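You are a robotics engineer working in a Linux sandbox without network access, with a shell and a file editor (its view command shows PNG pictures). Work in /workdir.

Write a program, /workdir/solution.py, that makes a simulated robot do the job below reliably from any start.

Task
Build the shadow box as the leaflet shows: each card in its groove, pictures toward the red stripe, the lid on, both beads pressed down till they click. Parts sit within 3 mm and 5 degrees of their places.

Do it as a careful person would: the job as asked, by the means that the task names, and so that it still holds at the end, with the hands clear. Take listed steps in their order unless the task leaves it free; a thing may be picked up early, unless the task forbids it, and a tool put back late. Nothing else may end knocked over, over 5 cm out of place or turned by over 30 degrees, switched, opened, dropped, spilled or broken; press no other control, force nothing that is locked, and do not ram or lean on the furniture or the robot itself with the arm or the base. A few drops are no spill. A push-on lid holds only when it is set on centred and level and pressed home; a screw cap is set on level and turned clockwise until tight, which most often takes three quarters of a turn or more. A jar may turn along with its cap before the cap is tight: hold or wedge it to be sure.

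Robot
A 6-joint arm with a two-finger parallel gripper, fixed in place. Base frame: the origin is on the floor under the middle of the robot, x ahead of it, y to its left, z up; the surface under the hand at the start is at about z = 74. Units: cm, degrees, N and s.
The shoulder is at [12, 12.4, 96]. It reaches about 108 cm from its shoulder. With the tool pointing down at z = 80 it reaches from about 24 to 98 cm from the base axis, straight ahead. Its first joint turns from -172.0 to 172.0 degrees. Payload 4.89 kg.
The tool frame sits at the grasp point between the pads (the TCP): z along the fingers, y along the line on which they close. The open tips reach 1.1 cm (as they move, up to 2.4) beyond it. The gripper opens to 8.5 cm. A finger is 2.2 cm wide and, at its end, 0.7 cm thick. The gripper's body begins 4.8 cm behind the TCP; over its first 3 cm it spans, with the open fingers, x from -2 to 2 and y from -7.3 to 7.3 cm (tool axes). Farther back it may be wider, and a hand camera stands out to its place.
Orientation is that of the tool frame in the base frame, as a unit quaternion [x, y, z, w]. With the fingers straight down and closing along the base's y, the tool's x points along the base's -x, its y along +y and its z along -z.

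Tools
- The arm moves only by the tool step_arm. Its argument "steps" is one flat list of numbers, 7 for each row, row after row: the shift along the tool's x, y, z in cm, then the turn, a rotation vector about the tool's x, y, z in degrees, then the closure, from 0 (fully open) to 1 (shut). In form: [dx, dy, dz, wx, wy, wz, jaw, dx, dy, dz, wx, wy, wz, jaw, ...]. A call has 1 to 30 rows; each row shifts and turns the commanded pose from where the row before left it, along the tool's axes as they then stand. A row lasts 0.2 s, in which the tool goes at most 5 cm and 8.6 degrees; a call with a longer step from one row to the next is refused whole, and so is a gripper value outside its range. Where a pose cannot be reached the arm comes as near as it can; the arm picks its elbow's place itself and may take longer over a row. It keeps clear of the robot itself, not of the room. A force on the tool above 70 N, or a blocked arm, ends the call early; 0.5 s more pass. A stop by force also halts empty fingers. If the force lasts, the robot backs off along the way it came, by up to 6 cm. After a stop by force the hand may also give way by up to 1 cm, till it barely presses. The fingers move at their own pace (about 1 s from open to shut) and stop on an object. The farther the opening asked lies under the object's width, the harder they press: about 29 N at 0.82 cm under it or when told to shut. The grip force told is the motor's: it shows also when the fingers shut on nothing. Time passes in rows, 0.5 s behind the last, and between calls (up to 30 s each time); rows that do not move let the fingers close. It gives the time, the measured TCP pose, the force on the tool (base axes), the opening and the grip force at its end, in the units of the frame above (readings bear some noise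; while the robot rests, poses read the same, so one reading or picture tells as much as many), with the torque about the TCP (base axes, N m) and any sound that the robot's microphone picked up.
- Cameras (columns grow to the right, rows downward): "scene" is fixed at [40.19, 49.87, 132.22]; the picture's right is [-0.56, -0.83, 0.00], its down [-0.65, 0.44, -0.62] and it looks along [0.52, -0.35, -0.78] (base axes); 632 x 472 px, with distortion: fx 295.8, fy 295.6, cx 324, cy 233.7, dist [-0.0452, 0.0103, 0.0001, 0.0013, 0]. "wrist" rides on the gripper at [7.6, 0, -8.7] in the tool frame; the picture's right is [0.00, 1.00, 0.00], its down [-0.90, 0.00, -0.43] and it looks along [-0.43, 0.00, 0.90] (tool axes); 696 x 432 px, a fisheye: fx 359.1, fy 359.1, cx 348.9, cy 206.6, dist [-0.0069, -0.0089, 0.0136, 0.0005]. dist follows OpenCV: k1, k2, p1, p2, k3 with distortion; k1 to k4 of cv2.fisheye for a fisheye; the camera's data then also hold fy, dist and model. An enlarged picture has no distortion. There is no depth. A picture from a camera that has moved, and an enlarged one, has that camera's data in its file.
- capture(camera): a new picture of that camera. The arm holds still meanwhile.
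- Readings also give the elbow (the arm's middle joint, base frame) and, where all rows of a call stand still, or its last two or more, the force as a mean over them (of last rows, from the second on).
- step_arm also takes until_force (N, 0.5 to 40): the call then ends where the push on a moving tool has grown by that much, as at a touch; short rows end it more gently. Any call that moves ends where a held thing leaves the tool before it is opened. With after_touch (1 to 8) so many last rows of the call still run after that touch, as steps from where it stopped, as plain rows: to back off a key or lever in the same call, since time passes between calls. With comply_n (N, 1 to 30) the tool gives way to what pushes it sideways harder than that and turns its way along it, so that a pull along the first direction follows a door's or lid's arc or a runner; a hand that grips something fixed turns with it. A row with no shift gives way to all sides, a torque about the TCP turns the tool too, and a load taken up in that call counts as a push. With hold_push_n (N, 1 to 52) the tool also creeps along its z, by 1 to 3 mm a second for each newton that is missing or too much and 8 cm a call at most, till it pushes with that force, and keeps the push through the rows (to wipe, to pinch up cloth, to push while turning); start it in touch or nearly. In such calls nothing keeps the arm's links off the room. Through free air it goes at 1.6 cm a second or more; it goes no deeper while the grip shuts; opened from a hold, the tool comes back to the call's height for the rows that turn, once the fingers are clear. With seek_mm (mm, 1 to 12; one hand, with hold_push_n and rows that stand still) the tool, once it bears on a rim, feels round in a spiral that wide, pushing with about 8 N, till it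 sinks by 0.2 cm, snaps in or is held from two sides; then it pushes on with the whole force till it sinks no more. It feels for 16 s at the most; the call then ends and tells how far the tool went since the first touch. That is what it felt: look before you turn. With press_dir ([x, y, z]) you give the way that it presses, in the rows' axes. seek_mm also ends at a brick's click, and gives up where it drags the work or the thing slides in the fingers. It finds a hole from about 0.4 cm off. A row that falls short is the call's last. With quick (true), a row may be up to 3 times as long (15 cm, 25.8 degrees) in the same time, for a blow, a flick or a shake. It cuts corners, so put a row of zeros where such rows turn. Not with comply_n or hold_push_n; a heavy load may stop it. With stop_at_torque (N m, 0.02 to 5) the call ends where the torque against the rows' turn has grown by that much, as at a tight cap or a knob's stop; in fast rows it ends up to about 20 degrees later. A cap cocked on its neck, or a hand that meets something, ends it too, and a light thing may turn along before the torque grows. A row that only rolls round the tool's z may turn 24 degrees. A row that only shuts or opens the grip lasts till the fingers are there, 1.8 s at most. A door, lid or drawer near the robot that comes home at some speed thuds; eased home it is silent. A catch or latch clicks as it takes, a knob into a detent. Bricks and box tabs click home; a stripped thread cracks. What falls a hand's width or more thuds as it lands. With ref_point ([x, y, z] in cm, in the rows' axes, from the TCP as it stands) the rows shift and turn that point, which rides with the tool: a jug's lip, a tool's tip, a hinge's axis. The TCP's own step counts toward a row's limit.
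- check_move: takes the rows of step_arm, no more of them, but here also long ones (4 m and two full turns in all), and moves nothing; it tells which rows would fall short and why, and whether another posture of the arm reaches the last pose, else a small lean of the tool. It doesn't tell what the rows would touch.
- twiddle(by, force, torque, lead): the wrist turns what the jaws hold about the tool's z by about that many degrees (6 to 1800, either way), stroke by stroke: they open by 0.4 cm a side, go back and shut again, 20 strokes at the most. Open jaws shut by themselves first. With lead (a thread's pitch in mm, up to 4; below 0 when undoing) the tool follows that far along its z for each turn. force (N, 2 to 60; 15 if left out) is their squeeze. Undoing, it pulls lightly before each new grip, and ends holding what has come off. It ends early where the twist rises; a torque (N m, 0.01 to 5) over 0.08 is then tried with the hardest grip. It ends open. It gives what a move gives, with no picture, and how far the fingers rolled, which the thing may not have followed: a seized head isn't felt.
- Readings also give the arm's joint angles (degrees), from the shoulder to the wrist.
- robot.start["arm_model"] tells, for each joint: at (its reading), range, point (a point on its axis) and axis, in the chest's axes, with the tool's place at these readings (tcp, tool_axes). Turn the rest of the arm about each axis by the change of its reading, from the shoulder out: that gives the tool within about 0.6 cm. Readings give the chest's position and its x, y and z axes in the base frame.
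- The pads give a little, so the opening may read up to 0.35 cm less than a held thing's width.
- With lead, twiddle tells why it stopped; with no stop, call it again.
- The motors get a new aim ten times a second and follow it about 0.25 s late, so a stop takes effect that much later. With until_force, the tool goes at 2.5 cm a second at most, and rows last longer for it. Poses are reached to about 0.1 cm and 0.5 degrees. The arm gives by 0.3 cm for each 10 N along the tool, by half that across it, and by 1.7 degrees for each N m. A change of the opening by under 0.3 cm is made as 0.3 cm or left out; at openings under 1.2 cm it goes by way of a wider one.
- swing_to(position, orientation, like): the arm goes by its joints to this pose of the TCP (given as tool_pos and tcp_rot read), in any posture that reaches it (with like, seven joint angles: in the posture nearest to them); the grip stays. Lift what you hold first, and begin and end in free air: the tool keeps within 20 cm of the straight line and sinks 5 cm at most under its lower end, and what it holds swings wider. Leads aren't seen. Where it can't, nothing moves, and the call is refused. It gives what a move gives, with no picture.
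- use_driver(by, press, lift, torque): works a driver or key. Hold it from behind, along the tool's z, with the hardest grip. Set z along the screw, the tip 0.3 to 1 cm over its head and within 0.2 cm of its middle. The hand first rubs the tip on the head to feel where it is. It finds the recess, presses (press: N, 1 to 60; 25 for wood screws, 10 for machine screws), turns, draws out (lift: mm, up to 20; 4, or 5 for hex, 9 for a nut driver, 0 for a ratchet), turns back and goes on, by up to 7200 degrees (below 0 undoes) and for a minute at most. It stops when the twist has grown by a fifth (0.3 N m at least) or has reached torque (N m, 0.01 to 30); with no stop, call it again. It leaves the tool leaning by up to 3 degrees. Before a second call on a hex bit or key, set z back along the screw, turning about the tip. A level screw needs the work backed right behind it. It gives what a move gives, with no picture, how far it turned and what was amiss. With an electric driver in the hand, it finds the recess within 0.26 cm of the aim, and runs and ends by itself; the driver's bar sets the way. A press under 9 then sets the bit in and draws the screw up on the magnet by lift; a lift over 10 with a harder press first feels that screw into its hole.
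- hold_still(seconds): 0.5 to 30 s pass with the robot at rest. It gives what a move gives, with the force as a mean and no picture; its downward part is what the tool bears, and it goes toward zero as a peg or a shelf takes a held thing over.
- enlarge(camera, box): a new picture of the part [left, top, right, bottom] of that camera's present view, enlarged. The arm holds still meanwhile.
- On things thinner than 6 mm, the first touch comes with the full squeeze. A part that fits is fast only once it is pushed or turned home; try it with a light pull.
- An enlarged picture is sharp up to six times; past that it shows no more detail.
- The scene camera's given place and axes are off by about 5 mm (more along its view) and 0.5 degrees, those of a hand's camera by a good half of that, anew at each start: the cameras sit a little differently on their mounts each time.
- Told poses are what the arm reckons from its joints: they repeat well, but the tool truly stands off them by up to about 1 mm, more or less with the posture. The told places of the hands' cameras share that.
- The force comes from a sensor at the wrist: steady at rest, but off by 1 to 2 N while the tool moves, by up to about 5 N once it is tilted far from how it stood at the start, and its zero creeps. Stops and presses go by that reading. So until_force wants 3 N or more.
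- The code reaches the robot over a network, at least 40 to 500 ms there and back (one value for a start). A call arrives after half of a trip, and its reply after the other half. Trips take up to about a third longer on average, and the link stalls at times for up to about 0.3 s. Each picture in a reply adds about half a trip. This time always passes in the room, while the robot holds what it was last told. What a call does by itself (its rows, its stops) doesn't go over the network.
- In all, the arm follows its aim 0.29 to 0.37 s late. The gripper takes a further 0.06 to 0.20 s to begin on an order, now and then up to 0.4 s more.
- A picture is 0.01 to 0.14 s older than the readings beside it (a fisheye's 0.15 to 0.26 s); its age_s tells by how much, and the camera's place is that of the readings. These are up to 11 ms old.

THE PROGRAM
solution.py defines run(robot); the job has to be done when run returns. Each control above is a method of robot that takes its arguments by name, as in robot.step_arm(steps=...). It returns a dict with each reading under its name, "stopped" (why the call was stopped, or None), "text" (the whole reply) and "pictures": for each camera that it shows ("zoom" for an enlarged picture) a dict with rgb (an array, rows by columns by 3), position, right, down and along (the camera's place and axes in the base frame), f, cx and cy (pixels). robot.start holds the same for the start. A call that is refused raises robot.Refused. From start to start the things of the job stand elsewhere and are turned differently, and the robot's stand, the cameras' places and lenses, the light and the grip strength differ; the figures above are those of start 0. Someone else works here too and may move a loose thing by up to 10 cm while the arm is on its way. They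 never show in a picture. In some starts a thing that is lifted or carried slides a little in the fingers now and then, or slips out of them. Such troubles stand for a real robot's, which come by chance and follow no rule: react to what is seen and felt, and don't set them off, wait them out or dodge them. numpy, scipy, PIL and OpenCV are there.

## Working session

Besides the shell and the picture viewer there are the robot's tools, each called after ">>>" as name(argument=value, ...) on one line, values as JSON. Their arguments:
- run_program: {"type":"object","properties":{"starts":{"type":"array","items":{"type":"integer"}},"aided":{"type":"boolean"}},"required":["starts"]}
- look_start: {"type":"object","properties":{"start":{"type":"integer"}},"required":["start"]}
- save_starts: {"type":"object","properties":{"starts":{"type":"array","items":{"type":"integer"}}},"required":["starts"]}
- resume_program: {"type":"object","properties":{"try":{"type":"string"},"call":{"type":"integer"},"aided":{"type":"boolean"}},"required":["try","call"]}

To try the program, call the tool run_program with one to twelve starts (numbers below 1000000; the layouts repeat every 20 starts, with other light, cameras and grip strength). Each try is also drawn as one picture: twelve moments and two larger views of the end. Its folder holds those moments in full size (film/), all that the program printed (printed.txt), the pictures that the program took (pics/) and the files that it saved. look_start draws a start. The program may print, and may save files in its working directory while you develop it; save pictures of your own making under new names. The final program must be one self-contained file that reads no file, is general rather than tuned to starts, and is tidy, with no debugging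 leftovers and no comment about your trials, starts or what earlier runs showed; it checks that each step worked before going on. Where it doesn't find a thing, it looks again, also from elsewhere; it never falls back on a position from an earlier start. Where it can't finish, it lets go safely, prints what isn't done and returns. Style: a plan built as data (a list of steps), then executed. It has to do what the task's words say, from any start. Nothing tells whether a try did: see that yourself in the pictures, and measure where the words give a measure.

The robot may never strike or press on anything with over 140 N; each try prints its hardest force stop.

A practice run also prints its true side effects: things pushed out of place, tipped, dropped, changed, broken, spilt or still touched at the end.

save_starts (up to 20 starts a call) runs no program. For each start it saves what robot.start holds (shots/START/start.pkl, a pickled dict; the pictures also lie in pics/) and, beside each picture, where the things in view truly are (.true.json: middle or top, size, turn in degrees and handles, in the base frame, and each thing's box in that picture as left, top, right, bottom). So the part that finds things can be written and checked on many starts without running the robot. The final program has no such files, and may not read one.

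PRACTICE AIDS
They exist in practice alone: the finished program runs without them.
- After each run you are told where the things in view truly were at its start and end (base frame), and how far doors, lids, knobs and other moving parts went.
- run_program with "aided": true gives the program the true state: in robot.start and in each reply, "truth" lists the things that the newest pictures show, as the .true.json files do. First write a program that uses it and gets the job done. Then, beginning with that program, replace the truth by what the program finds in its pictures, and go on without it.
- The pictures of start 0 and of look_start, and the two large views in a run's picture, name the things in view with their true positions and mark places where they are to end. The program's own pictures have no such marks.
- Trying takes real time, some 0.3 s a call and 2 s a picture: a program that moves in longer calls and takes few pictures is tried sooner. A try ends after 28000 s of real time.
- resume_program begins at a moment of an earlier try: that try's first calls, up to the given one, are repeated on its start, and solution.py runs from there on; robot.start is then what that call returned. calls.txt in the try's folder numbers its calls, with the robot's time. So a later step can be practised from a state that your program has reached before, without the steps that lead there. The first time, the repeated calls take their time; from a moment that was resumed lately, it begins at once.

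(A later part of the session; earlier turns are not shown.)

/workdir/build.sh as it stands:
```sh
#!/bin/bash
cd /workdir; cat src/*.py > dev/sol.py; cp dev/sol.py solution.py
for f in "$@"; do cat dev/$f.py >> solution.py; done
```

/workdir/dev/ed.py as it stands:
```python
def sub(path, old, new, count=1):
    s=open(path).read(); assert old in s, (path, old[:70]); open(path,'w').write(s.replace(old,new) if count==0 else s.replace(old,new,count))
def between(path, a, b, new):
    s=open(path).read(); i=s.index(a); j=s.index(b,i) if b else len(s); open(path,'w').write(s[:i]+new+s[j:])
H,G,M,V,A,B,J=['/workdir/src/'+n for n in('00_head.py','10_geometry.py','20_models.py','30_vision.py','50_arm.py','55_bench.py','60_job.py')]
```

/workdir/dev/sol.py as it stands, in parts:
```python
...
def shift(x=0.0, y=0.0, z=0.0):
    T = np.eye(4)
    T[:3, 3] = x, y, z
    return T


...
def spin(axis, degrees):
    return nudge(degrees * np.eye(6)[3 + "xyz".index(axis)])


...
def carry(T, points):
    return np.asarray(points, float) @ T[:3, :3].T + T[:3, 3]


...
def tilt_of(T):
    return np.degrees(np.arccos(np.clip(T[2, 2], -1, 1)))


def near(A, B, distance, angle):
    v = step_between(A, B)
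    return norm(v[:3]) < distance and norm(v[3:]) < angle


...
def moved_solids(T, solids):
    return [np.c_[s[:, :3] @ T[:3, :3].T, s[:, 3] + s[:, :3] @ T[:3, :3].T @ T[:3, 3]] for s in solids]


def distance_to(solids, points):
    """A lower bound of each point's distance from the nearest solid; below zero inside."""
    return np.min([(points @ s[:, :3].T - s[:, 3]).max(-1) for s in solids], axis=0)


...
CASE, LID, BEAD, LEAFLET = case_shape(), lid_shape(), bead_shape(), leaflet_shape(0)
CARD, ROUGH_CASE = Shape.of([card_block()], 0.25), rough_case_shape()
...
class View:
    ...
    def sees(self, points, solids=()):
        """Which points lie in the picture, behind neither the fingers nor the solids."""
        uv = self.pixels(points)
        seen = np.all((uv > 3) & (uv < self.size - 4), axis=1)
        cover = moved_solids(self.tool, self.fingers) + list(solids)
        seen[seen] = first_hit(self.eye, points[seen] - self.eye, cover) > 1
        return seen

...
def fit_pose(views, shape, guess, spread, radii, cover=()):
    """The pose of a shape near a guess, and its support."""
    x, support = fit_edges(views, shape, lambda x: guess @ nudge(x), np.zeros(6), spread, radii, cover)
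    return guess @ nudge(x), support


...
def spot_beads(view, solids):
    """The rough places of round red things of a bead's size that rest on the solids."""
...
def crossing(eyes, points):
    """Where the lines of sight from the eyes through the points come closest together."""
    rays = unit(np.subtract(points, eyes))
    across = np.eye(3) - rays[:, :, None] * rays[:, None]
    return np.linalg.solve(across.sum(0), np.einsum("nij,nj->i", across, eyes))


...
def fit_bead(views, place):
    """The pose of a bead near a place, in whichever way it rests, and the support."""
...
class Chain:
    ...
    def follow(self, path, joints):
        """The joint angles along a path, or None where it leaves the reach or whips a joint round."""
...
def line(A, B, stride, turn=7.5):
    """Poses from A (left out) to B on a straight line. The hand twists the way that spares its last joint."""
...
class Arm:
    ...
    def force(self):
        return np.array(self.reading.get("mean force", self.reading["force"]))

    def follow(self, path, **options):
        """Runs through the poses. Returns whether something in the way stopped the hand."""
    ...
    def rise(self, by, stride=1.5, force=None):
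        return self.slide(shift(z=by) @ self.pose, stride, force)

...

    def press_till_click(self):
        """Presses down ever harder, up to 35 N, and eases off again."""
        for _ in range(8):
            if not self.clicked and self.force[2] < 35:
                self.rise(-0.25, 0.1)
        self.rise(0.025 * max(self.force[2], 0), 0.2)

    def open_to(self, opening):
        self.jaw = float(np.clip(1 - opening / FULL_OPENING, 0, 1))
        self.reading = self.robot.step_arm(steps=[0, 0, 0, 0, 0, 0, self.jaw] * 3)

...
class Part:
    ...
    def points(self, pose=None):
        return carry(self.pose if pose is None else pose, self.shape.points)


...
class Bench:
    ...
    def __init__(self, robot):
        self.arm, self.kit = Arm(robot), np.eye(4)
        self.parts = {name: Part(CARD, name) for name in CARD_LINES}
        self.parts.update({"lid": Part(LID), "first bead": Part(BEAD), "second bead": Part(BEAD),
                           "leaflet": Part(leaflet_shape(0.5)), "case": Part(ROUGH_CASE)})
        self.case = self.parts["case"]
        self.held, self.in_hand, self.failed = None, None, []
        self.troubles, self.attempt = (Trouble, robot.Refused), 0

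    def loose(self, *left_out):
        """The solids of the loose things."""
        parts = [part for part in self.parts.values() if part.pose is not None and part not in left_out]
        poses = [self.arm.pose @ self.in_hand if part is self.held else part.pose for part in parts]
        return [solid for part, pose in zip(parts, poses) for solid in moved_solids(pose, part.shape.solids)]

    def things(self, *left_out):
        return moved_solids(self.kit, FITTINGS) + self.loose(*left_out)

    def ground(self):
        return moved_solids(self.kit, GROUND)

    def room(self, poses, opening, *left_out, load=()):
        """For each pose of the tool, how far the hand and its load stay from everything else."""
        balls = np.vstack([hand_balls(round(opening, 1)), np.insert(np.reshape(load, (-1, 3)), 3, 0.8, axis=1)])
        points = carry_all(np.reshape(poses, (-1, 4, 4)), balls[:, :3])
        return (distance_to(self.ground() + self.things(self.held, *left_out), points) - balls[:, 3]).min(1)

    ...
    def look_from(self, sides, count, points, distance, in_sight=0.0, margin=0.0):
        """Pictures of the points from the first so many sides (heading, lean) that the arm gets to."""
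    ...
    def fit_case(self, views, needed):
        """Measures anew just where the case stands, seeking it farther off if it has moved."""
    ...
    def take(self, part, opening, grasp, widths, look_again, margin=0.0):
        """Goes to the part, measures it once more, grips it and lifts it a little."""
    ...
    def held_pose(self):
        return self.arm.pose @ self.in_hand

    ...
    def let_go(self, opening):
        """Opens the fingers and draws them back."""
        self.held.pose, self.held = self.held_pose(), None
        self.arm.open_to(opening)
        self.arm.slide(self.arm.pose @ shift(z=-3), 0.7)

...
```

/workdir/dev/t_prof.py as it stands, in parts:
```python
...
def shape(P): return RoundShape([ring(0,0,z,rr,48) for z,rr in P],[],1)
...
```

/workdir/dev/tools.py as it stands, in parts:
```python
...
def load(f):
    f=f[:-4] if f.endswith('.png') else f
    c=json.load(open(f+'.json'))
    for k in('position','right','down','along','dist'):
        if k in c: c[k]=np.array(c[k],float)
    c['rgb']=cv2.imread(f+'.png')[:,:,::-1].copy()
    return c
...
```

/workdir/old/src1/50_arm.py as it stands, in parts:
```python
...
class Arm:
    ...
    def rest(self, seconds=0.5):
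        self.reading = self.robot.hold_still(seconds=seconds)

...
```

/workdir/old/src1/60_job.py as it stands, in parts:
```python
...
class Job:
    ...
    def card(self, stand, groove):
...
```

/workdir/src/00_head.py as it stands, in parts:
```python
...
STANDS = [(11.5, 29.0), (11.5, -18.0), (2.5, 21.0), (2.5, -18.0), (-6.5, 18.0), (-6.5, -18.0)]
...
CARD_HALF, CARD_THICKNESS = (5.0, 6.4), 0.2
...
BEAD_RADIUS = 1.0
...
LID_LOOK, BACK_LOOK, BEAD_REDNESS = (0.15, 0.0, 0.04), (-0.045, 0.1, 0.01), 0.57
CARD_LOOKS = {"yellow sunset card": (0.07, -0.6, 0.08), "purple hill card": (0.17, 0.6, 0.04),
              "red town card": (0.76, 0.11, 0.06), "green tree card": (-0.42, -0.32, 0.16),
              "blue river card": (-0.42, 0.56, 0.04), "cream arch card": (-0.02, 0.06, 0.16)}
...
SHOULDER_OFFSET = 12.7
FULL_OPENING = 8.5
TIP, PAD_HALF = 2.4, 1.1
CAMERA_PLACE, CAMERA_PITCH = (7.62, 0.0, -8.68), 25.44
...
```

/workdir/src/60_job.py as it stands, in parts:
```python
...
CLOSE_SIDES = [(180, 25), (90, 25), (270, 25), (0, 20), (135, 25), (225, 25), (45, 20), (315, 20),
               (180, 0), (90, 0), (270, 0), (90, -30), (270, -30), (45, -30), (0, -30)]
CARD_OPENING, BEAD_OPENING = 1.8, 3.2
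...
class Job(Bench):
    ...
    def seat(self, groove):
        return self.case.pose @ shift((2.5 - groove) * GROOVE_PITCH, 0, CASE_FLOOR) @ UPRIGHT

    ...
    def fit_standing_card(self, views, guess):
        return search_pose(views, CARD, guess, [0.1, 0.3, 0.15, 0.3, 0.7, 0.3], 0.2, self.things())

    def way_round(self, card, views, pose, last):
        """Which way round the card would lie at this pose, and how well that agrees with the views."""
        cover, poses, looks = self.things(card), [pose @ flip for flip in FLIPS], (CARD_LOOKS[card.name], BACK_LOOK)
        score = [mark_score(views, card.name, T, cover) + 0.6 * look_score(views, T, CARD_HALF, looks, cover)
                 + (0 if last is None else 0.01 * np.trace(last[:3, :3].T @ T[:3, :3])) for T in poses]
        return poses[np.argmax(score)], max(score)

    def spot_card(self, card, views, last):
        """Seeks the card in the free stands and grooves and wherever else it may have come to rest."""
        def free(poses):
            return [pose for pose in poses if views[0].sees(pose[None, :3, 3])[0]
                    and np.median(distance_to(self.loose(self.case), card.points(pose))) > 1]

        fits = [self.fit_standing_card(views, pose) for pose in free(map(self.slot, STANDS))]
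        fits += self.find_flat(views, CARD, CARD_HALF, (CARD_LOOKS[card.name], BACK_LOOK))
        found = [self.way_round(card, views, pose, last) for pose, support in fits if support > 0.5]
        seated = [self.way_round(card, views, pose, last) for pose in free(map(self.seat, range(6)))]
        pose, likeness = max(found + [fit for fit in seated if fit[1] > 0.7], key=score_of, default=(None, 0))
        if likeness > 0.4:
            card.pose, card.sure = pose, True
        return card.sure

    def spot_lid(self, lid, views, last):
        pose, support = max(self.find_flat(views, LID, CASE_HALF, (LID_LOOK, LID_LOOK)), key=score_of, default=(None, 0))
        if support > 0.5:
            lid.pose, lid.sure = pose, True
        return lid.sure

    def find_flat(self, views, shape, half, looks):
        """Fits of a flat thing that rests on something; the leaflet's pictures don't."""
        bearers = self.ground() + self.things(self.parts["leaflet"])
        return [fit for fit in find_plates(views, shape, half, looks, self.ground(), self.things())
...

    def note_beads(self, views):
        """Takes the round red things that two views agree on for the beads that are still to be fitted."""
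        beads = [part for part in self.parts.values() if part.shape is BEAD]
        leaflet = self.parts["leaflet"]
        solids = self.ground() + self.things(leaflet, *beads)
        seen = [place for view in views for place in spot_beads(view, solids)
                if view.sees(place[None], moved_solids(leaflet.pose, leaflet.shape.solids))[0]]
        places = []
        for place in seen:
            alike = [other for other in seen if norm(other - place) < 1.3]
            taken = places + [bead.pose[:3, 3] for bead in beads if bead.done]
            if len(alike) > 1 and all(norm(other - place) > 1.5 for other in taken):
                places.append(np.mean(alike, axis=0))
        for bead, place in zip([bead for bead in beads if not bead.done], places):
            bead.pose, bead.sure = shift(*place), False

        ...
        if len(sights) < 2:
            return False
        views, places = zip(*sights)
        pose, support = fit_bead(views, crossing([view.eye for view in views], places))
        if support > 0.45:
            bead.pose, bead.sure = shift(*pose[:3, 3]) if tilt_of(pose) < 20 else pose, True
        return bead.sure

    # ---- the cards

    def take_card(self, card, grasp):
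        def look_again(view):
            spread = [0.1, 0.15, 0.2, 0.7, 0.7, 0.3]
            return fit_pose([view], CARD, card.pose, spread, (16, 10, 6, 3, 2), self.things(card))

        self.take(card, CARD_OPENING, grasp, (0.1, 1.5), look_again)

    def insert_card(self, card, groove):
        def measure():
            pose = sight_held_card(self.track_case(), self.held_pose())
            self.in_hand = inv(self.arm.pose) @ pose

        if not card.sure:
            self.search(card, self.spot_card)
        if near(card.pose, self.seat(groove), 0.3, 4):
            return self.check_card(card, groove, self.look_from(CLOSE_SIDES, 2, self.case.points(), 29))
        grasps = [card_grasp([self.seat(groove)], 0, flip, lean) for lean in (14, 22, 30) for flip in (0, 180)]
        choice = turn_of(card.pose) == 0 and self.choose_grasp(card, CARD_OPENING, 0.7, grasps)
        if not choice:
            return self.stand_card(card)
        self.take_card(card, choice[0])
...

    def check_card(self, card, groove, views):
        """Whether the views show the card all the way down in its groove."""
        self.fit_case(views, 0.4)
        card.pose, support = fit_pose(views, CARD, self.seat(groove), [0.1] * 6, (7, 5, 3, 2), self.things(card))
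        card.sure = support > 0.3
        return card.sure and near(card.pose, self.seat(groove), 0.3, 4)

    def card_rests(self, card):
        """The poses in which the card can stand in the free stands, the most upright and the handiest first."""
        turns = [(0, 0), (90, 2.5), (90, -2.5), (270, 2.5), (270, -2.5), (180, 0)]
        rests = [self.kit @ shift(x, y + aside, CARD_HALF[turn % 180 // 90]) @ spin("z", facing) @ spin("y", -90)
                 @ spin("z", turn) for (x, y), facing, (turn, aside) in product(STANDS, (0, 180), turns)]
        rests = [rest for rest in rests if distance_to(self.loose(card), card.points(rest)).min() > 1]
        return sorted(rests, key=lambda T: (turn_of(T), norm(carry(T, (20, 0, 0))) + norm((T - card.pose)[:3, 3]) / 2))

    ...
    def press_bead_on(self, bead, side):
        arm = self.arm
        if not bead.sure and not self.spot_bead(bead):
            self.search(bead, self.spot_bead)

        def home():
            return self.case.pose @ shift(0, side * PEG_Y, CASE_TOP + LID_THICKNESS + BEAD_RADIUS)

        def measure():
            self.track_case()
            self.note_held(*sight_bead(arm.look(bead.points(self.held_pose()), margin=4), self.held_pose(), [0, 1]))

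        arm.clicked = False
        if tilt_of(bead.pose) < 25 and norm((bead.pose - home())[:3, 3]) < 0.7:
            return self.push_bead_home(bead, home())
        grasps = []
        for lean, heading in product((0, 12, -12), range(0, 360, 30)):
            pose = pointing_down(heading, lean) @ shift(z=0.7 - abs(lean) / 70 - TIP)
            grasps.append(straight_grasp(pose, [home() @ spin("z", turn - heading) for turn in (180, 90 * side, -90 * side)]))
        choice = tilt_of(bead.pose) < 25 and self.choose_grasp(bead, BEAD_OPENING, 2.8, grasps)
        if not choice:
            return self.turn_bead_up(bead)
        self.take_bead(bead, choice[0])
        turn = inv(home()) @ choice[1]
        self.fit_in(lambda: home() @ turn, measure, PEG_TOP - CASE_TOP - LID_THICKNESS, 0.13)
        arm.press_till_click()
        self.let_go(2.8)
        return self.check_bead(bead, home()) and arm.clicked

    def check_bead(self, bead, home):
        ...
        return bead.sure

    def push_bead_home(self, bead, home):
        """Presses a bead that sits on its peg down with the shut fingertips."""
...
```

View /tmp/a.png

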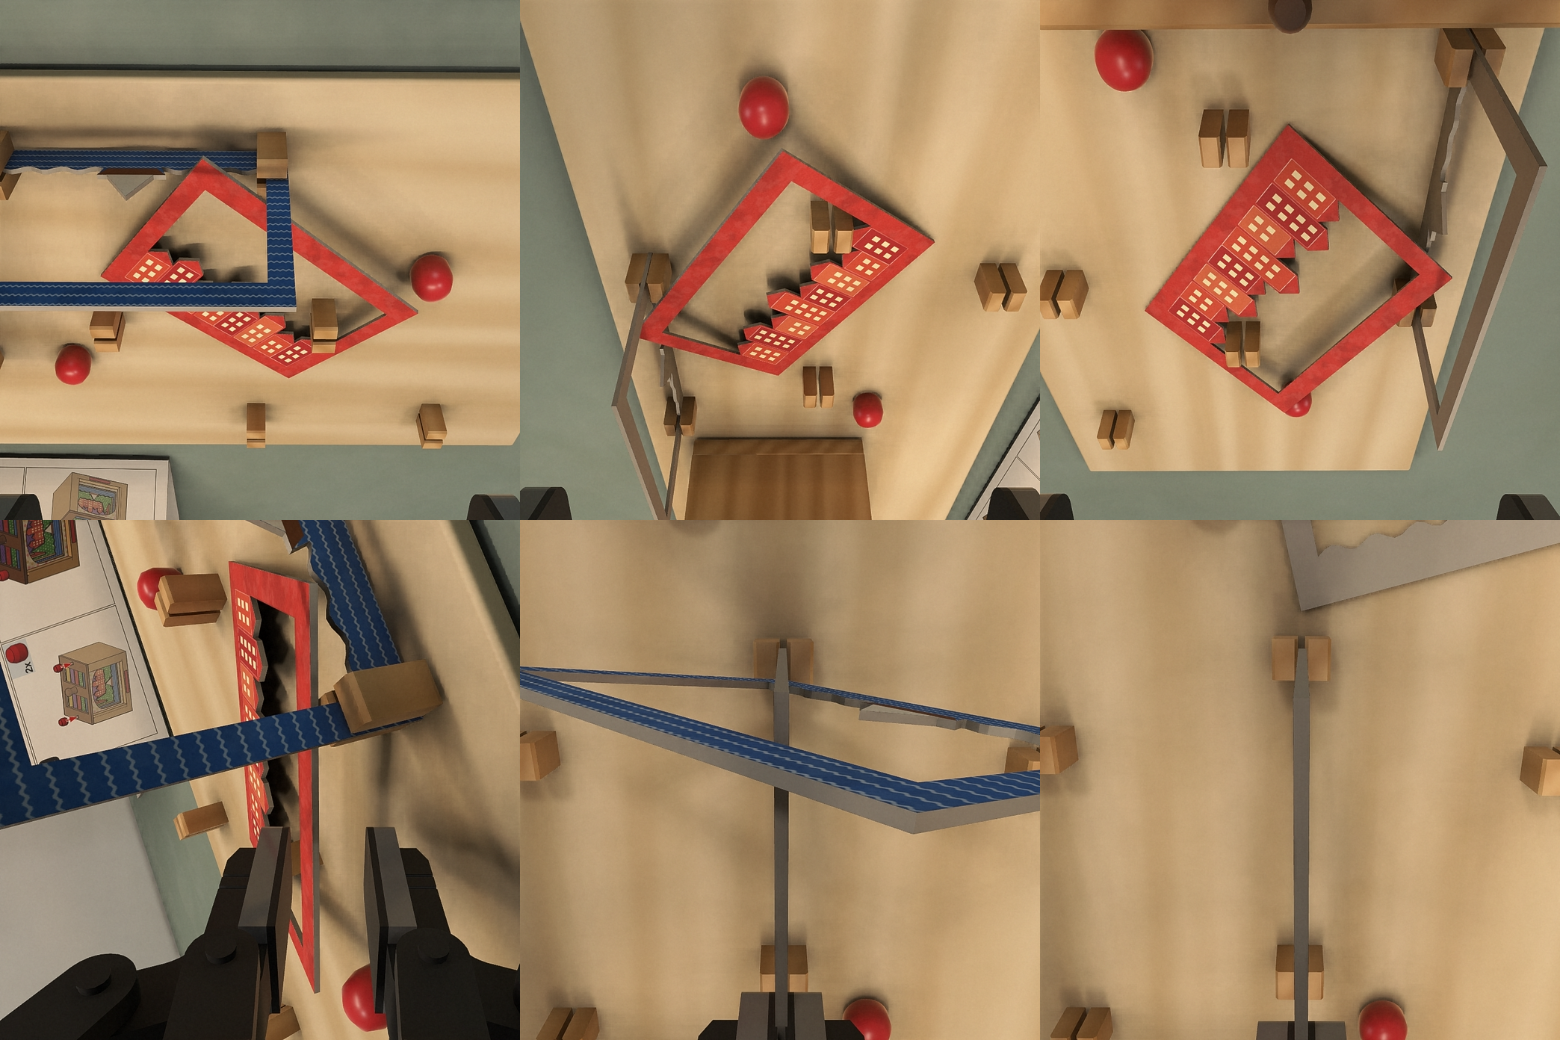

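```bash
cd /workdir && python - <<'E'
import cv2,numpy as np
ims=[cv2.imread(f'shots/{s}/pics/000_scene.png') for s in (0,12,9,4,6,17)]
cv2.imwrite('/tmp/a.png',np.vstack([np.hstack(ims[:3]),np.hstack(ims[3:])]))
E
cd dev; python - <<'E'
import json,glob
for s in range(20):
    T=json.load(open(f'/workdir/shots/{s}/pics/000_scene.true.json')); T=T if isinstance(T,list) else T.get('things',T)
    print(s,[(t['name'][:14],t['centre'][:2],t['yaw']) for t in T if 'board' in t['name'] or 'table' in t['name']], end='; ')
E
```

```text
0 []; 1 [('shadow box pro', [63.0, 38.0], -90.0)]; 2 []; 3 [('shadow box pro', [58.0, 28.0], -90.0)]; 4 []; 5 [('shadow box pro', [58.0, 38.0], -90.0)]; 6 [('shadow box pro', [58.0, 23.0], -90.0)]; 7 [('shadow box pro', [58.0, 28.0], -90.0)]; 8 []; 9 [('shadow box pro', [60.8, -35.4], -135.0)]; 10 [('shadow box pro', [58.0, 33.0], -90.0)]; 11 [('shadow box pro', [58.0, 33.0], -90.0)]; 12 []; 13 [('shadow box pro', [60.8, -35.4], -135.0)]; 14 []; 15 [('shadow box pro', [58.0, 33.0], -90.0)]; 16 []; 17 []; 18 [('shadow box pro', [58.0, 18.0], -90.0)]; 19 []; 
```

View /tmp/a.png

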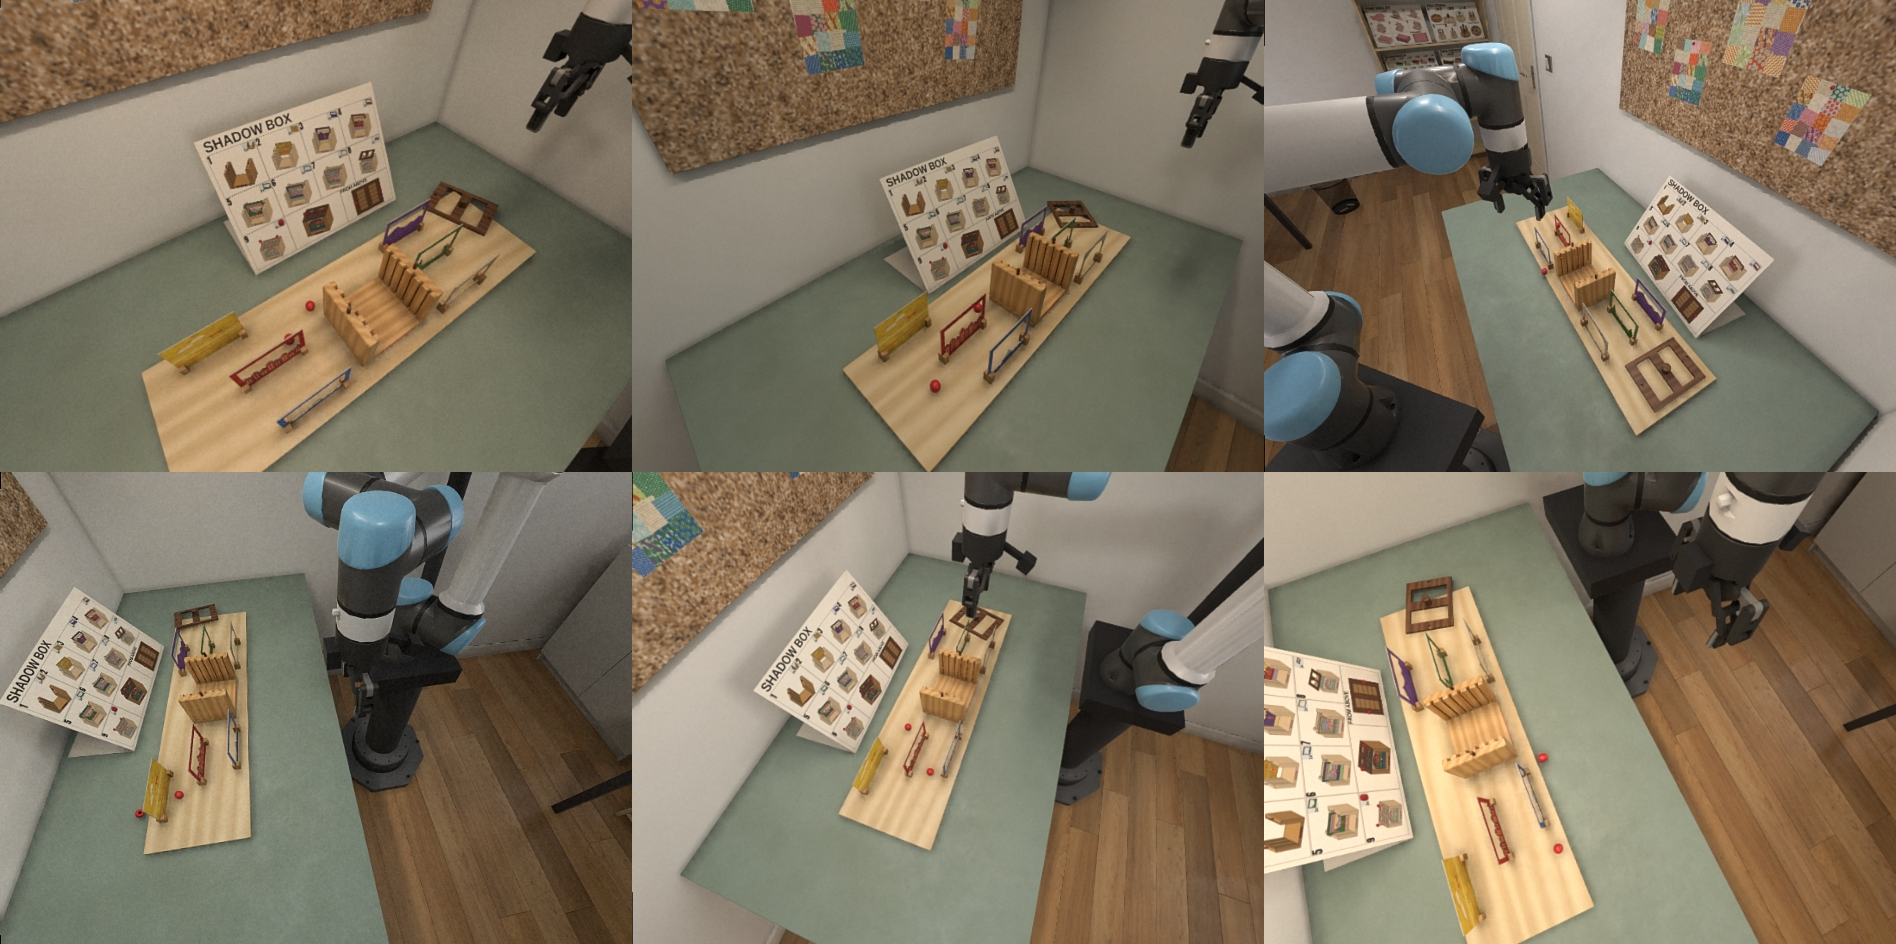

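```bash
cd /workdir && PYTHONPATH=dev:$PYTHONPATH python - <<'E'
from ed import *
between(J,"    def check_card","    def card_rests",'''    def check_card(self, card, groove, views):
        """Whether the views show the card all the way down in its groove."""
        self.fit_case(views, 0.4)
        pose, support = fit_pose(views, CARD, self.seat(groove), [0.1] * 6, (7, 5, 3, 2), self.things(card))
        seated = support > 0.3 and near(pose, self.seat(groove), 0.3, 4)
        card.pose, card.sure = self.seat(groove) if seated else pose, support > 0.3
        return seated

''')
between(J,"    def spot_card","    def spot_lid",'''    def spot_card(self, card, views, last):
        """Seeks the card in the free stands and grooves, and then wherever else it may have come to rest."""
        def free(poses):
            return [pose for pose in poses if views[0].sees(pose[None, :3, 3])[0]
                    and np.median(distance_to(self.loose(self.case), card.points(pose))) > 1]

        def judged(fits):
            return [self.way_round(card, views, pose, last) for pose, support in fits if support > 0.5]

        found = judged(self.fit_standing_card(views, pose) for pose in free(map(self.slot, STANDS)))
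        found += [fit for fit in judged((pose, 1) for pose in free(map(self.seat, range(6)))) if fit[1] > 0.7]
        if all(likeness < 0.85 for _, likeness in found):
            found += judged(self.find_flat(views, CARD, CARD_HALF, (CARD_LOOKS[card.name], BACK_LOOK)))
        pose, likeness = max(found, key=score_of, default=(None, 0))
        if likeness > 0.4:
            card.pose, card.sure = pose, True
        return card.sure

''')
between(J,"    def note_beads","    # ---- the cards",'''    def loose_beads_in(self, view):
        """The rough places of the beads in a view, but for those already fitted and those printed on the leaflet."""
        shams = [part for part in self.beads if part.done] + [self.parts["leaflet"]]
        cover = [solid for part in shams for solid in moved_solids(part.pose, part.shape.solids)]
        places = spot_beads(view, self.ground() + self.things(*shams, *self.beads))
        return [place for place in places if view.sees(place[None], cover)[0]]

    def note_beads(self, views):
        """Takes the places that two views agree on for those of the beads that are still to be fitted."""
        seen, places = [place for view in views for place in self.loose_beads_in(view)], []
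        for place in seen:
            alike = [other for other in seen if norm(other - place) < 1.3]
            if len(alike) > 1 and all(norm(other - place) > 1.5 for other in places):
                places.append(np.mean(alike, axis=0))
        for bead, place in zip([bead for bead in self.beads if not bead.done], places):
            bead.pose, bead.sure = shift(*place), False

    def spot_bead(self, bead, views=None, last=None):
        """Looks closely at the place of a bead, to tell how it lies."""
        if bead.pose is None:
            return False
        rough, bead.pose, sights = bead.pose[:3, 3], None, []
        for view in self.look_from(CLOSE_SIDES, 3, rough + BEAD.points, 28, in_sight=0.7, margin=4):
            places = self.loose_beads_in(view)
            sights += [(view, min(places, key=lambda place: norm(place - rough)))] if places else []
        if len(sights) < 2:
            return False
        views, places = zip(*sights)
        pose, support = fit_bead(views, crossing([view.eye for view in views], places))
        if support > 0.45 and all(norm((pose - other.pose)[:3, 3]) > 1.5 for other in self.beads if other.done):
            bead.pose, bead.sure = shift(*pose[:3, 3]) if tilt_of(pose) < 20 else pose, True
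        return bead.sure

''')
sub(B,'''        self.case = self.parts["case"]
''','''        self.case, self.beads = self.parts["case"], [part for part in self.parts.values() if part.shape is BEAD]
''')
sub(J,'''        arm.press_till_click()
        self.let_go(2.8)
        return self.check_bead(bead, home()) and arm.clicked
''','''        self.let_go(2.8)
        return self.check_bead(bead, home()) and self.push_bead_home(bead, home())
''')
sub(J,'''        self.take(card, CARD_OPENING, grasp, (0.1, 1.5), look_again)
''','''        self.take(card, CARD_OPENING, grasp, (0.1, 1.5), look_again)
        self.draw_clear(card)

    def draw_clear(self, card):
        """Draws the held card sideways out of another card's window, or from under it, where it has to."""
        others = self.loose(*[part for part in self.parts.values() if part.shape is not CARD or part is card])
        ahead = card.points(self.held_pose()) + np.arange(0, 10, 0.25)[:, None, None] * (0, 0, 1)
        for length, heading in product((0, 1, 2, 3.5, 5, 7) if others else (), range(0, 360, 30)):
            step = carry(spin("z", heading), (length, 0, 0))
            path = line(self.arm.pose, shift(*step) @ self.arm.pose, 0.5)
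            if distance_to(others, ahead + step).min() > 0.4 and self.room(path, self.arm.opening).min() > 0:
                if length:
                    self.arm.follow(path, until_force=4)
                return
''')
E
sed -n '/def press_bead_on/,/def turn_bead_up/p' src/60_job.py
```

```text
    def press_bead_on(self, bead, side):
        arm = self.arm
        if not bead.sure and not self.spot_bead(bead):
            self.search(bead, self.spot_bead)

        def home():
            return self.case.pose @ shift(0, side * PEG_Y, CASE_TOP + LID_THICKNESS + BEAD_RADIUS)

        def measure():
            self.track_case()
            self.note_held(*sight_bead(arm.look(bead.points(self.held_pose()), margin=4), self.held_pose(), [0, 1]))

        arm.clicked = False
        if tilt_of(bead.pose) < 25 and norm((bead.pose - home())[:3, 3]) < 0.7:
            return self.push_bead_home(bead, home())
        grasps = []
        for lean, heading in product((0, 12, -12), range(0, 360, 30)):
            pose = pointing_down(heading, lean) @ shift(z=0.7 - abs(lean) / 70 - TIP)
            grasps.append(straight_grasp(pose, [home() @ spin("z", turn - heading) for turn in (180, 90 * side, -90 * side)]))
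        choice = tilt_of(bead.pose) < 25 and self.choose_grasp(bead, BEAD_OPENING, 2.8, grasps)
        if not choice:
            return self.turn_bead_up(bead)
        self.take_bead(bead, choice[0])
        turn = inv(home()) @ choice[1]
        self.fit_in(lambda: home() @ turn, measure, PEG_TOP - CASE_TOP - LID_THICKNESS, 0.13)
        self.let_go(2.8)
        return self.check_bead(bead, home()) and self.push_bead_home(bead, home())

    def check_bead(self, bead, home):
        bead.pose, support = sight_bead(self.arm.look(bead.points(home), margin=4), home, [0, 1])
        bead.sure = support > 0.3 and norm((bead.pose - home)[:3, 3]) < 0.7
        return bead.sure

    def push_bead_home(self, bead, home):
        """Presses a bead that sits on its peg down with the shut fingertips."""
        arm = self.arm
        arm.open_to(0)
        self.go([home @ shift(z=BEAD_RADIUS + 2.5) @ pointing_down(heading) @ shift(z=-TIP) for heading in (180, 90, 270)])
        arm.lower(3, 0.12, 4)
        arm.press_till_click()
        seated = (carry(arm.pose, (0, 0, TIP)) - home[:3, 3])[2] < BEAD_RADIUS + 0.25
        arm.rise(3)
        arm.open_to(BEAD_OPENING)
        return self.check_bead(bead, home) and seated

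    def turn_bead_up(self, bead):
```

```bash
cd /workdir && PYTHONPATH=dev:$PYTHONPATH python - <<'E'
from ed import *
sub(J,"self.loose(*[part for part in self.parts.values() if part.shape is not CARD or part is card])","self.loose(card, self.case, *self.beads)")
sub(J,"(0, 1, 2, 3.5, 5, 7) if others else ()","(0, 1, 2, 3.5, 5, 7)")
sub(J,'''        arm.press_till_click()
        seated = (carry(arm.pose, (0, 0, TIP)) - home[:3, 3])[2] < BEAD_RADIUS + 0.25
''','''        seated = arm.press_till_click() and abs((carry(arm.pose, (0, 0, TIP)) - home[:3, 3])[2] - BEAD_RADIUS) < 0.5
''')
between(A,"    def press_till_click","    def open_to",'''    def press_till_click(self):
        """Presses down ever harder and eases off again. Returns whether it clicked or bore the full push."""
        for _ in range(8):
            if not self.clicked and self.force[2] < FULL_PUSH:
                self.rise(-0.25, 0.1)
        push = max(self.force[2], 0)
        self.rise(0.025 * push, 0.2)
        return self.clicked or push >= FULL_PUSH

''')
sub(H,"FULL_OPENING = 8.5\n","FULL_OPENING, FULL_PUSH = 8.5, 35\n")
E
./build.sh dbg; python -c "import solution"; rm -f log.txt
```

```text
(no output)
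```

>>> run_program(starts=[12,9,4,16,1,5,7,10], aided=true)

```text
start 12: the program ran to its end; ended at 722 s after 334 calls; force stops 0; side effects: none; picture: runs/020_start12/film.png
truly, at the start (base frame, cm): yellow sunset card middle [76.5, 27.0, 80.1], turned -90.0 degrees; purple hill card middle [76.5, -20.0, 80.1], turned -90.0 degrees; red town card middle [67.5, 19.0, 80.1], turned -90.0 degrees; green tree card middle [67.5, -20.0, 80.1], turned -90.0 degrees; blue river card middle [58.5, 16.0, 80.1], turned -90.0 degrees; cream arch card middle [58.5, -20.0, 80.1], turned -90.0 degrees; slotted lid middle [75.2, -43.1, 76.6], turned 135.0 degrees; red end bead middle [64.5, 30.0, 76.1], turned 45.0 degrees; red end bead middle [71.0, 10.4, 76.1], turned -65.0 degrees
truly, at the end (base frame, cm): yellow sunset card middle [69.7, -1.9, 81.7], turned -90.0 degrees; purple hill card middle [67.8, -1.9, 81.7], turned -90.0 degrees; red town card middle [65.9, -1.9, 81.7], turned -90.0 degrees; green tree card middle [64.0, -1.9, 81.7], turned -90.0 degrees; blue river card middle [62.1, -1.9, 81.7], turned -90.0 degrees; cream arch card middle [60.2, -1.9, 81.7], turned -90.0 degrees; slotted lid middle [65.0, -2.0, 88.4], turned 90.0 degrees; red end bead middle [65.0, 5.3, 88.5], turned -135.0 degrees; red end bead middle [65.0, -9.3, 88.5], turned 54.0 degrees; grooved case middle [65.0, -2.0, 81.8], turned -90.0 degrees; shadow box project board middle [68.0, -2.0, 75.7], turned -90.0 degrees; shadow box leaflet middle [92.5, -6.8, 87.3], turned -91.0 degrees
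second bead: it isn't where it was
The shadow box is built.

start 9: the program ran to its end; ended at 628 s after 339 calls; force stops 0; side effects: none; picture: runs/020_start9/film.png
truly, at the start (base frame, cm): yellow sunset card middle [87.3, -20.9, 80.1], turned -135.0 degrees; purple hill card middle [54.1, -54.1, 80.1], turned -135.0 degrees; red town card middle [75.3, -20.2, 80.1], turned -135.0 degrees; green tree card middle [47.7, -47.7, 80.1], turned -135.0 degrees; blue river card middle [66.8, -15.9, 80.1], turned -135.0 degrees; cream arch card middle [41.4, -41.4, 80.1], turned -135.0 degrees; slotted lid middle [38.0, -61.0, 76.6], turned -45.0 degrees; red end bead middle [83.7, -14.7, 76.1], turned 123.0 degrees; red end bead middle [59.9, -18.9, 76.1], turned -19.0 degrees; grooved case middle [58.7, -33.2, 81.8], turned -135.0 degrees; shadow box project board middle [60.8, -35.4, 75.7], turned -135.0 degrees
truly, at the end (base frame, cm): yellow sunset card middle [62.1, -36.6, 81.7], turned -135.0 degrees; purple hill card middle [60.7, -35.2, 81.7], turned -135.0 degrees; red town card middle [59.3, -33.8, 81.7], turned -135.0 degrees; green tree card middle [58.0, -32.5, 81.7], turned -135.0 degrees; blue river card middle [56.6, -31.2, 81.7], turned -135.0 degrees; cream arch card middle [55.2, -29.9, 81.7], turned -135.0 degrees; slotted lid middle [58.6, -33.3, 88.4], turned -134.0 degrees; red end bead middle [63.8, -28.1, 88.5], turned -101.0 degrees; red end bead middle [53.5, -38.4, 88.5], turned -34.0 degrees; grooved case middle [58.6, -33.2, 81.8], turned -135.0 degrees; shadow box project board middle [60.8, -35.4, 75.7], turned -135.0 degrees; shadow box leaflet middle [72.5, -62.7, 87.3], turned -140.0 degrees
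The shadow box is built.

start 4: the program ran to its end; ended at 937 s after 488 calls; force stops 0; side effects: none; picture: runs/020_start4/film.png
truly, at the start (base frame, cm): yellow sunset card middle [76.5, 37.0, 80.1], turned -90.0 degrees; purple hill card middle [76.5, -10.0, 80.1], turned -90.0 degrees; red town card middle [67.5, 29.0, 80.1], turned -90.0 degrees; green tree card middle [67.5, -10.0, 80.1], turned -90.0 degrees; blue river card middle [58.5, 26.0, 80.1], turned -90.0 degrees; cream arch card middle [58.5, -10.0, 80.1], turned -90.0 degrees; slotted lid middle [75.1, -34.7, 76.6], turned 12.0 degrees; red end bead middle [73.1, 37.3, 76.1], turned 114.0 degrees; red end bead middle [82.9, 40.3, 75.0], turned -53.0 degrees
truly, at the end (base frame, cm): yellow sunset card middle [69.8, 8.0, 81.7], turned -90.0 degrees; purple hill card middle [67.8, 8.0, 81.7], turned -90.0 degrees; red town card middle [65.9, 8.0, 81.7], turned -90.0 degrees; green tree card middle [64.0, 8.1, 81.7], turned -90.0 degrees; blue river card middle [62.1, 8.1, 81.7], turned -90.0 degrees; cream arch card middle [60.3, 8.1, 81.7], turned -90.0 degrees; slotted lid middle [65.1, 8.0, 88.4], turned -90.0 degrees; red end bead middle [65.0, 15.3, 88.5], turned -73.0 degrees; red end bead middle [65.0, 0.7, 88.5], turned 37.0 degrees; grooved case middle [65.0, 8.0, 81.8], turned -90.0 degrees; shadow box project board middle [68.0, 8.0, 75.7], turned -90.0 degrees; shadow box leaflet middle [96.4, 0.3, 87.3], turned -93.0 degrees
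yellow sunset card: it slipped out of the fingers
second bead: it isn't where it was
The shadow box is built.

start 16: the program ran to its end; ended at 669 s after 334 calls; force stops 0; side effects: none; picture: runs/020_start16/film.png
truly, at the start (base frame, cm): yellow sunset card middle [76.5, 52.0, 80.1], turned -90.0 degrees; purple hill card middle [76.5, 5.0, 80.1], turned -90.0 degrees; red town card middle [67.5, 44.0, 80.1], turned -90.0 degrees; green tree card middle [67.5, 5.0, 80.1], turned -90.0 degrees; blue river card middle [58.5, 41.0, 80.1], turned -90.0 degrees; cream arch card middle [58.5, 5.0, 80.1], turned -90.0 degrees; slotted lid middle [72.1, -19.2, 76.6], turned -116.0 degrees; red end bead middle [72.4, 38.0, 76.1], turned -138.0 degrees; grooved case middle [65.0, 23.0, 81.8], turned -90.0 degrees
truly, at the end (base frame, cm): yellow sunset card middle [69.7, 23.0, 81.7], turned -90.0 degrees; purple hill card middle [67.8, 23.0, 81.7], turned -90.0 degrees; red town card middle [65.9, 23.1, 81.7], turned -90.0 degrees; green tree card middle [64.0, 23.0, 81.7], turned -90.0 degrees; blue river card middle [62.1, 23.0, 81.7], turned -90.0 degrees; cream arch card middle [60.3, 23.0, 81.7], turned -90.0 degrees; slotted lid middle [64.9, 23.1, 88.4], turned -90.0 degrees; red end bead middle [65.0, 15.7, 88.5], turned -168.0 degrees; red end bead middle [65.0, 30.3, 88.5], turned 40.0 degrees; grooved case middle [65.0, 23.0, 81.8], turned -90.0 degrees; shadow box project board middle [68.0, 23.0, 75.7], turned -90.0 degrees; shadow box leaflet middle [95.3, 27.2, 87.3], turned -87.0 degrees
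The shadow box is built.

start 1: the program ran to its end; ended at 679 s after 344 calls; force stops 0; side effects: none; picture: runs/020_start1/film.png
truly, at the start (base frame, cm): yellow sunset card middle [71.5, 67.0, 80.1], turned -90.0 degrees; purple hill card middle [71.5, 20.0, 80.1], turned -90.0 degrees; red town card middle [62.5, 59.0, 80.1], turned -90.0 degrees; green tree card middle [62.5, 20.0, 80.1], turned -90.0 degrees; blue river card middle [53.5, 56.0, 80.1], turned -90.0 degrees; cream arch card middle [53.5, 20.0, 80.1], turned -90.0 degrees; slotted lid middle [63.1, 0.4, 76.6], turned 176.0 degrees; red end bead middle [71.1, 50.2, 76.1], turned 83.0 degrees; red end bead middle [48.9, 50.6, 75.0], turned -86.0 degrees; grooved case middle [60.0, 38.0, 81.8], turned -90.0 degrees; shadow box project board middle [63.0, 38.0, 75.7], turned -90.0 degrees
truly, at the end (base frame, cm): yellow sunset card middle [64.6, 38.1, 81.7], turned -90.0 degrees; purple hill card middle [62.7, 38.1, 81.7], turned -90.0 degrees; red town card middle [60.8, 38.0, 81.7], turned -90.0 degrees; green tree card middle [59.0, 38.0, 81.7], turned -90.0 degrees; blue river card middle [57.1, 38.0, 81.7], turned -90.0 degrees; cream arch card middle [55.2, 38.0, 81.7], turned -90.0 degrees; slotted lid middle [59.9, 38.0, 88.4], turned 90.0 degrees; red end bead middle [59.9, 45.3, 88.5], turned 174.0 degrees; red end bead middle [60.0, 30.7, 88.5], turned -33.0 degrees; grooved case middle [60.0, 38.0, 81.8], turned -90.0 degrees; shadow box project board middle [63.0, 38.0, 75.7], turned -90.0 degrees; shadow box leaflet middle [87.8, 44.6, 87.3], turned -87.0 degrees
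The shadow box is built.

start 5: the program ran to its end; ended at 731 s after 367 calls; force stops 0; side effects: none; picture: runs/020_start5/film.png
truly, at the start (base frame, cm): yellow sunset card middle [66.5, 67.0, 80.1], turned -90.0 degrees; purple hill card middle [66.5, 20.0, 80.1], turned -90.0 degrees; red town card middle [57.5, 59.0, 80.1], turned -90.0 degrees; green tree card middle [57.5, 20.0, 80.1], turned -90.0 degrees; blue river card middle [48.5, 56.0, 80.1], turned -90.0 degrees; cream arch card middle [48.5, 20.0, 80.1], turned -90.0 degrees; slotted lid middle [65.7, -4.1, 76.6], turned 111.0 degrees; red end bead middle [61.3, 58.1, 76.1], turned 160.0 degrees; red end bead middle [39.1, 67.8, 74.9], turned 83.0 degrees; grooved case middle [55.0, 38.0, 81.8], turned -90.0 degrees; shadow box project board middle [58.0, 38.0, 75.7], turned -90.0 degrees
truly, at the end (base frame, cm): yellow sunset card middle [59.8, 38.0, 81.7], turned -90.0 degrees; purple hill card middle [57.9, 38.0, 81.7], turned -90.0 degrees; red town card middle [56.0, 37.9, 81.7], turned -90.0 degrees; green tree card middle [54.1, 37.9, 81.7], turned -90.0 degrees; blue river card middle [52.2, 37.9, 81.7], turned -90.0 degrees; cream arch card middle [50.3, 37.9, 81.7], turned -90.0 degrees; slotted lid middle [55.1, 37.9, 88.4], turned -90.0 degrees; red end bead middle [55.0, 30.7, 88.5], turned -20.0 degrees; red end bead middle [55.1, 45.3, 88.5], turned -18.0 degrees; grooved case middle [55.1, 38.0, 81.8], turned -90.0 degrees; shadow box project board middle [58.0, 38.0, 75.7], turned -90.0 degrees; shadow box leaflet middle [85.4, 45.1, 87.3], turned -93.0 degrees
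lid: it isn't where it was
The shadow box is built.

start 7: the program ran to its end; ended at 769 s after 355 calls; force stops 0; side effects: none; picture: runs/020_start7/film.png
truly, at the start (base frame, cm): yellow sunset card middle [66.5, 57.0, 80.1], turned -90.0 degrees; purple hill card middle [66.5, 10.0, 80.1], turned -90.0 degrees; red town card middle [57.5, 49.0, 80.1], turned -90.0 degrees; green tree card middle [57.5, 10.0, 80.1], turned -90.0 degrees; blue river card middle [48.5, 46.0, 80.1], turned -90.0 degrees; cream arch card middle [48.5, 10.0, 80.1], turned -90.0 degrees; slotted lid middle [60.5, -14.2, 76.6], turned -56.0 degrees; red end bead middle [54.3, 56.3, 76.1], turned 60.0 degrees; grooved case middle [55.0, 28.0, 81.8], turned -90.0 degrees; shadow box project board middle [58.0, 28.0, 75.7], turned -90.0 degrees
truly, at the end (base frame, cm): yellow sunset card middle [59.7, 27.9, 81.7], turned -90.0 degrees; purple hill card middle [57.8, 27.9, 81.7], turned -90.0 degrees; red town card middle [55.9, 28.0, 81.7], turned -90.0 degrees; green tree card middle [54.0, 28.1, 81.7], turned -90.0 degrees; blue river card middle [52.1, 28.0, 81.7], turned -90.0 degrees; cream arch card middle [50.3, 28.1, 81.7], turned -90.0 degrees; slotted lid middle [55.0, 28.0, 88.4], turned -90.0 degrees; red end bead middle [55.0, 35.3, 88.5], turned -119.0 degrees; red end bead middle [54.9, 20.7, 88.5], turned 88.0 degrees; grooved case middle [55.0, 28.0, 81.8], turned -90.0 degrees; shadow box project board middle [58.0, 28.0, 75.7], turned -90.0 degrees; shadow box leaflet middle [85.1, 27.4, 87.3], turned -85.0 degrees
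The shadow box is built.

start 10: the program ran to its end; ended at 800 s after 381 calls; force stops 0; side effects: none; picture: runs/020_start10/film.png
truly, at the start (base frame, cm): yellow sunset card middle [66.5, 62.0, 80.1], turned -90.0 degrees; purple hill card middle [66.5, 15.0, 80.1], turned -90.0 degrees; red town card middle [57.5, 54.0, 80.1], turned -90.0 degrees; green tree card middle [57.5, 15.0, 80.1], turned -90.0 degrees; blue river card middle [48.5, 51.0, 80.1], turned -90.0 degrees; cream arch card middle [48.5, 15.0, 80.1], turned -90.0 degrees; slotted lid middle [63.1, -7.3, 76.6], turned -97.0 degrees; red end bead middle [53.0, 44.3, 76.1], turned -63.0 degrees; grooved case middle [55.0, 33.0, 81.8], turned -90.0 degrees; shadow box project board middle [58.0, 33.0, 75.7], turned -90.0 degrees
truly, at the end (base frame, cm): yellow sunset card middle [59.8, 32.9, 81.7], turned -91.0 degrees; purple hill card middle [57.8, 33.0, 81.7], turned -91.0 degrees; red town card middle [55.9, 33.1, 81.7], turned -91.0 degrees; green tree card middle [54.0, 33.0, 81.7], turned -91.0 degrees; blue river card middle [52.1, 33.0, 81.7], turned -91.0 degrees; cream arch card middle [50.3, 33.0, 81.7], turned -91.0 degrees; slotted lid middle [55.1, 33.0, 88.4], turned 89.0 degrees; red end bead middle [54.9, 25.7, 88.5], turned 16.0 degrees; red end bead middle [55.1, 40.3, 88.5], turned 28.0 degrees; grooved case middle [55.0, 33.0, 81.8], turned -91.0 degrees; shadow box project board middle [58.0, 33.0, 75.7], turned -90.0 degrees; shadow box leaflet middle [86.9, 42.9, 87.3], turned -89.0 degrees
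The shadow box is built.
```

```bash
cd /workdir && mkdir -p old/v20 && cp src/*.py old/v20/; for s in 12 4 5; do grep -B5 -A3 "isn't where" runs/020_start$s/log.txt | grep -v "\.pic" | sed 's/  */ /g' | cut -c1-170; echo; done; for d in runs/020_start*; do echo $d goes: $(grep -c "~sight_held" $d/log.txt) case-check: $(grep -A3 "w 0.[12]" $d/log.txt | grep -c xx) $(grep "~fit_pose CASE" $d/log.txt | sed 's/.*>, \([0-9.]*\)).*/\1/' | tr '\n' ' ') search: $(grep -c "~search_pose C[AL][SO]" $d/log.txt); done
```

```text
 <choose_grasp (G[0.34 0.19 1.83]z[-0.18 -0.1 -0.98]x[ 0.85 0.49 -0.21], <[-0.03 -7.39 13.4 ] r[ 0. -0. 150.2]>)
 >take second bead [call 281 t=606.3]
 =truth red end bead [ 0.51 12.95 1.03] -65.00 0
 ~sight_bead d(tool) [-0.74 0.16 0.16 -0. 0. -0.01] (<[ 5.43 11.81 0.97] r[ 0. -0. -0.2]>, 0.00)
 !!TROUBLE it isn't where it was [call 285] line 1143
>press_bead_on second bead -1 [call 285 t=618.6]

 <choose_grasp (G[0. 0. 1.7]z[ 0. -0. -1.]x[1. 0. 0.], <[ 0.12 -7.29 13.4 ] r[ 0. 0. 179.7]>)
 >take second bead [call 375 t=736.3]
 =truth red end bead [ 3.49 -33.87 1.05] -143.00 0
 ~sight_bead d(tool) [ 0.04 -0.03 -0. -0.02 0.02 -0.03] (<[ -1.53 -30.97 0.99] r[-0. -0. 0.1]>, 0.00)
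 !!TROUBLE it isn't where it was [call 380] line 1143
>press_bead_on second bead -1 [call 380 t=752.6]

 <choose_grasp (G[-0. 0. 3.4]z[ 0. -0. -1.]x[0. 1. 0.], <[ 0.05 -0.05 11.8 ] r[ 0. -0. -0.3]>)
 >take lid [call 193 t=389.1]
 =truth slotted lid [ 8.18 -51.12 0.97] 107.00 3
 ~search_pose LID (<[ 10.59 -42.96 0.43] r[ 5.4 -1.3 19.9]>, 0.08) d [-0.41 -0.84 0.61 -1.1 -0.2 -0.62]
 !!TROUBLE it isn't where it was [call 197] line 1143
>put_lid_on lid [call 197 t=399.5]
 >search lid [call 197 t=399.5]

runs/020_start1 goes: 6 case-check: 0 0.55 0.78 0.68 0.69 0.63 0.69 0.61 0.61 0.54 0.61 0.56 0.61 0.55 0.53 search: 0
runs/020_start10 goes: 7 case-check: 0 0.62 0.73 0.72 0.70 0.65 0.65 0.68 0.67 0.67 0.62 0.67 0.62 0.63 0.61 0.61 search: 0
runs/020_start12 goes: 7 case-check: 0 0.71 0.75 0.76 0.77 0.71 0.75 0.71 0.71 0.68 0.69 0.65 0.66 0.65 0.65 0.66 search: 0
runs/020_start16 goes: 6 case-check: 0 0.63 0.74 0.74 0.76 0.65 0.72 0.66 0.69 0.60 0.71 0.62 0.62 0.65 0.60 search: 0
runs/020_start4 goes: 6 case-check: 0 0.58 0.75 0.70 0.72 0.64 0.68 0.60 0.68 0.58 0.69 0.62 0.64 0.59 0.58 search: 1
runs/020_start5 goes: 6 case-check: 0 0.67 0.76 0.72 0.74 0.69 0.68 0.66 0.70 0.61 0.71 0.62 0.70 0.61 0.60 search: 0
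runs/020_start7 goes: 6 case-check: 0 0.62 0.76 0.77 0.72 0.66 0.67 0.67 0.68 0.62 0.67 0.60 0.67 0.62 0.60 search: 0
runs/020_start9 goes: 7 case-check: 0 0.65 0.75 0.67 0.70 0.71 0.67 0.68 0.63 0.68 0.65 0.66 0.64 0.63 0.62 0.61 search: 0
```

```bash
cd /workdir && sed -i 's/^DROP_KINDS, SEED = .*/DROP_KINDS, SEED = ("card",), 1\nATTEMPTS = 7/; s/log(.RESULT., step\[1\], ok)/log("RESULT", step[1], ok)\n        if not ok: break/' dev/drops.py && cat >> dev/drops.py <<'E'
print = lambda *a, **k: None
E
tail -12 dev/drops.py; ./build.sh dbg drops
```

```text
    arm.open_to(arm.opening + 0.3); arm.rise(4)
    raise Trouble('forced drop')
Job.fit_in = _drop_fit
def _run(robot):
    job = Job(robot); job.carry_out(*PLAN[0])
    for step in PLAN[1:]:
        if (step[0] != 'insert_card' and DROP_KINDS == ('card',)): break
        ok = job.carry_out(*step); log("RESULT", step[1], ok)
        if not ok: break
DROP_KINDS, SEED = ("card",), 1
ATTEMPTS = 7
print = lambda *a, **k: None
```

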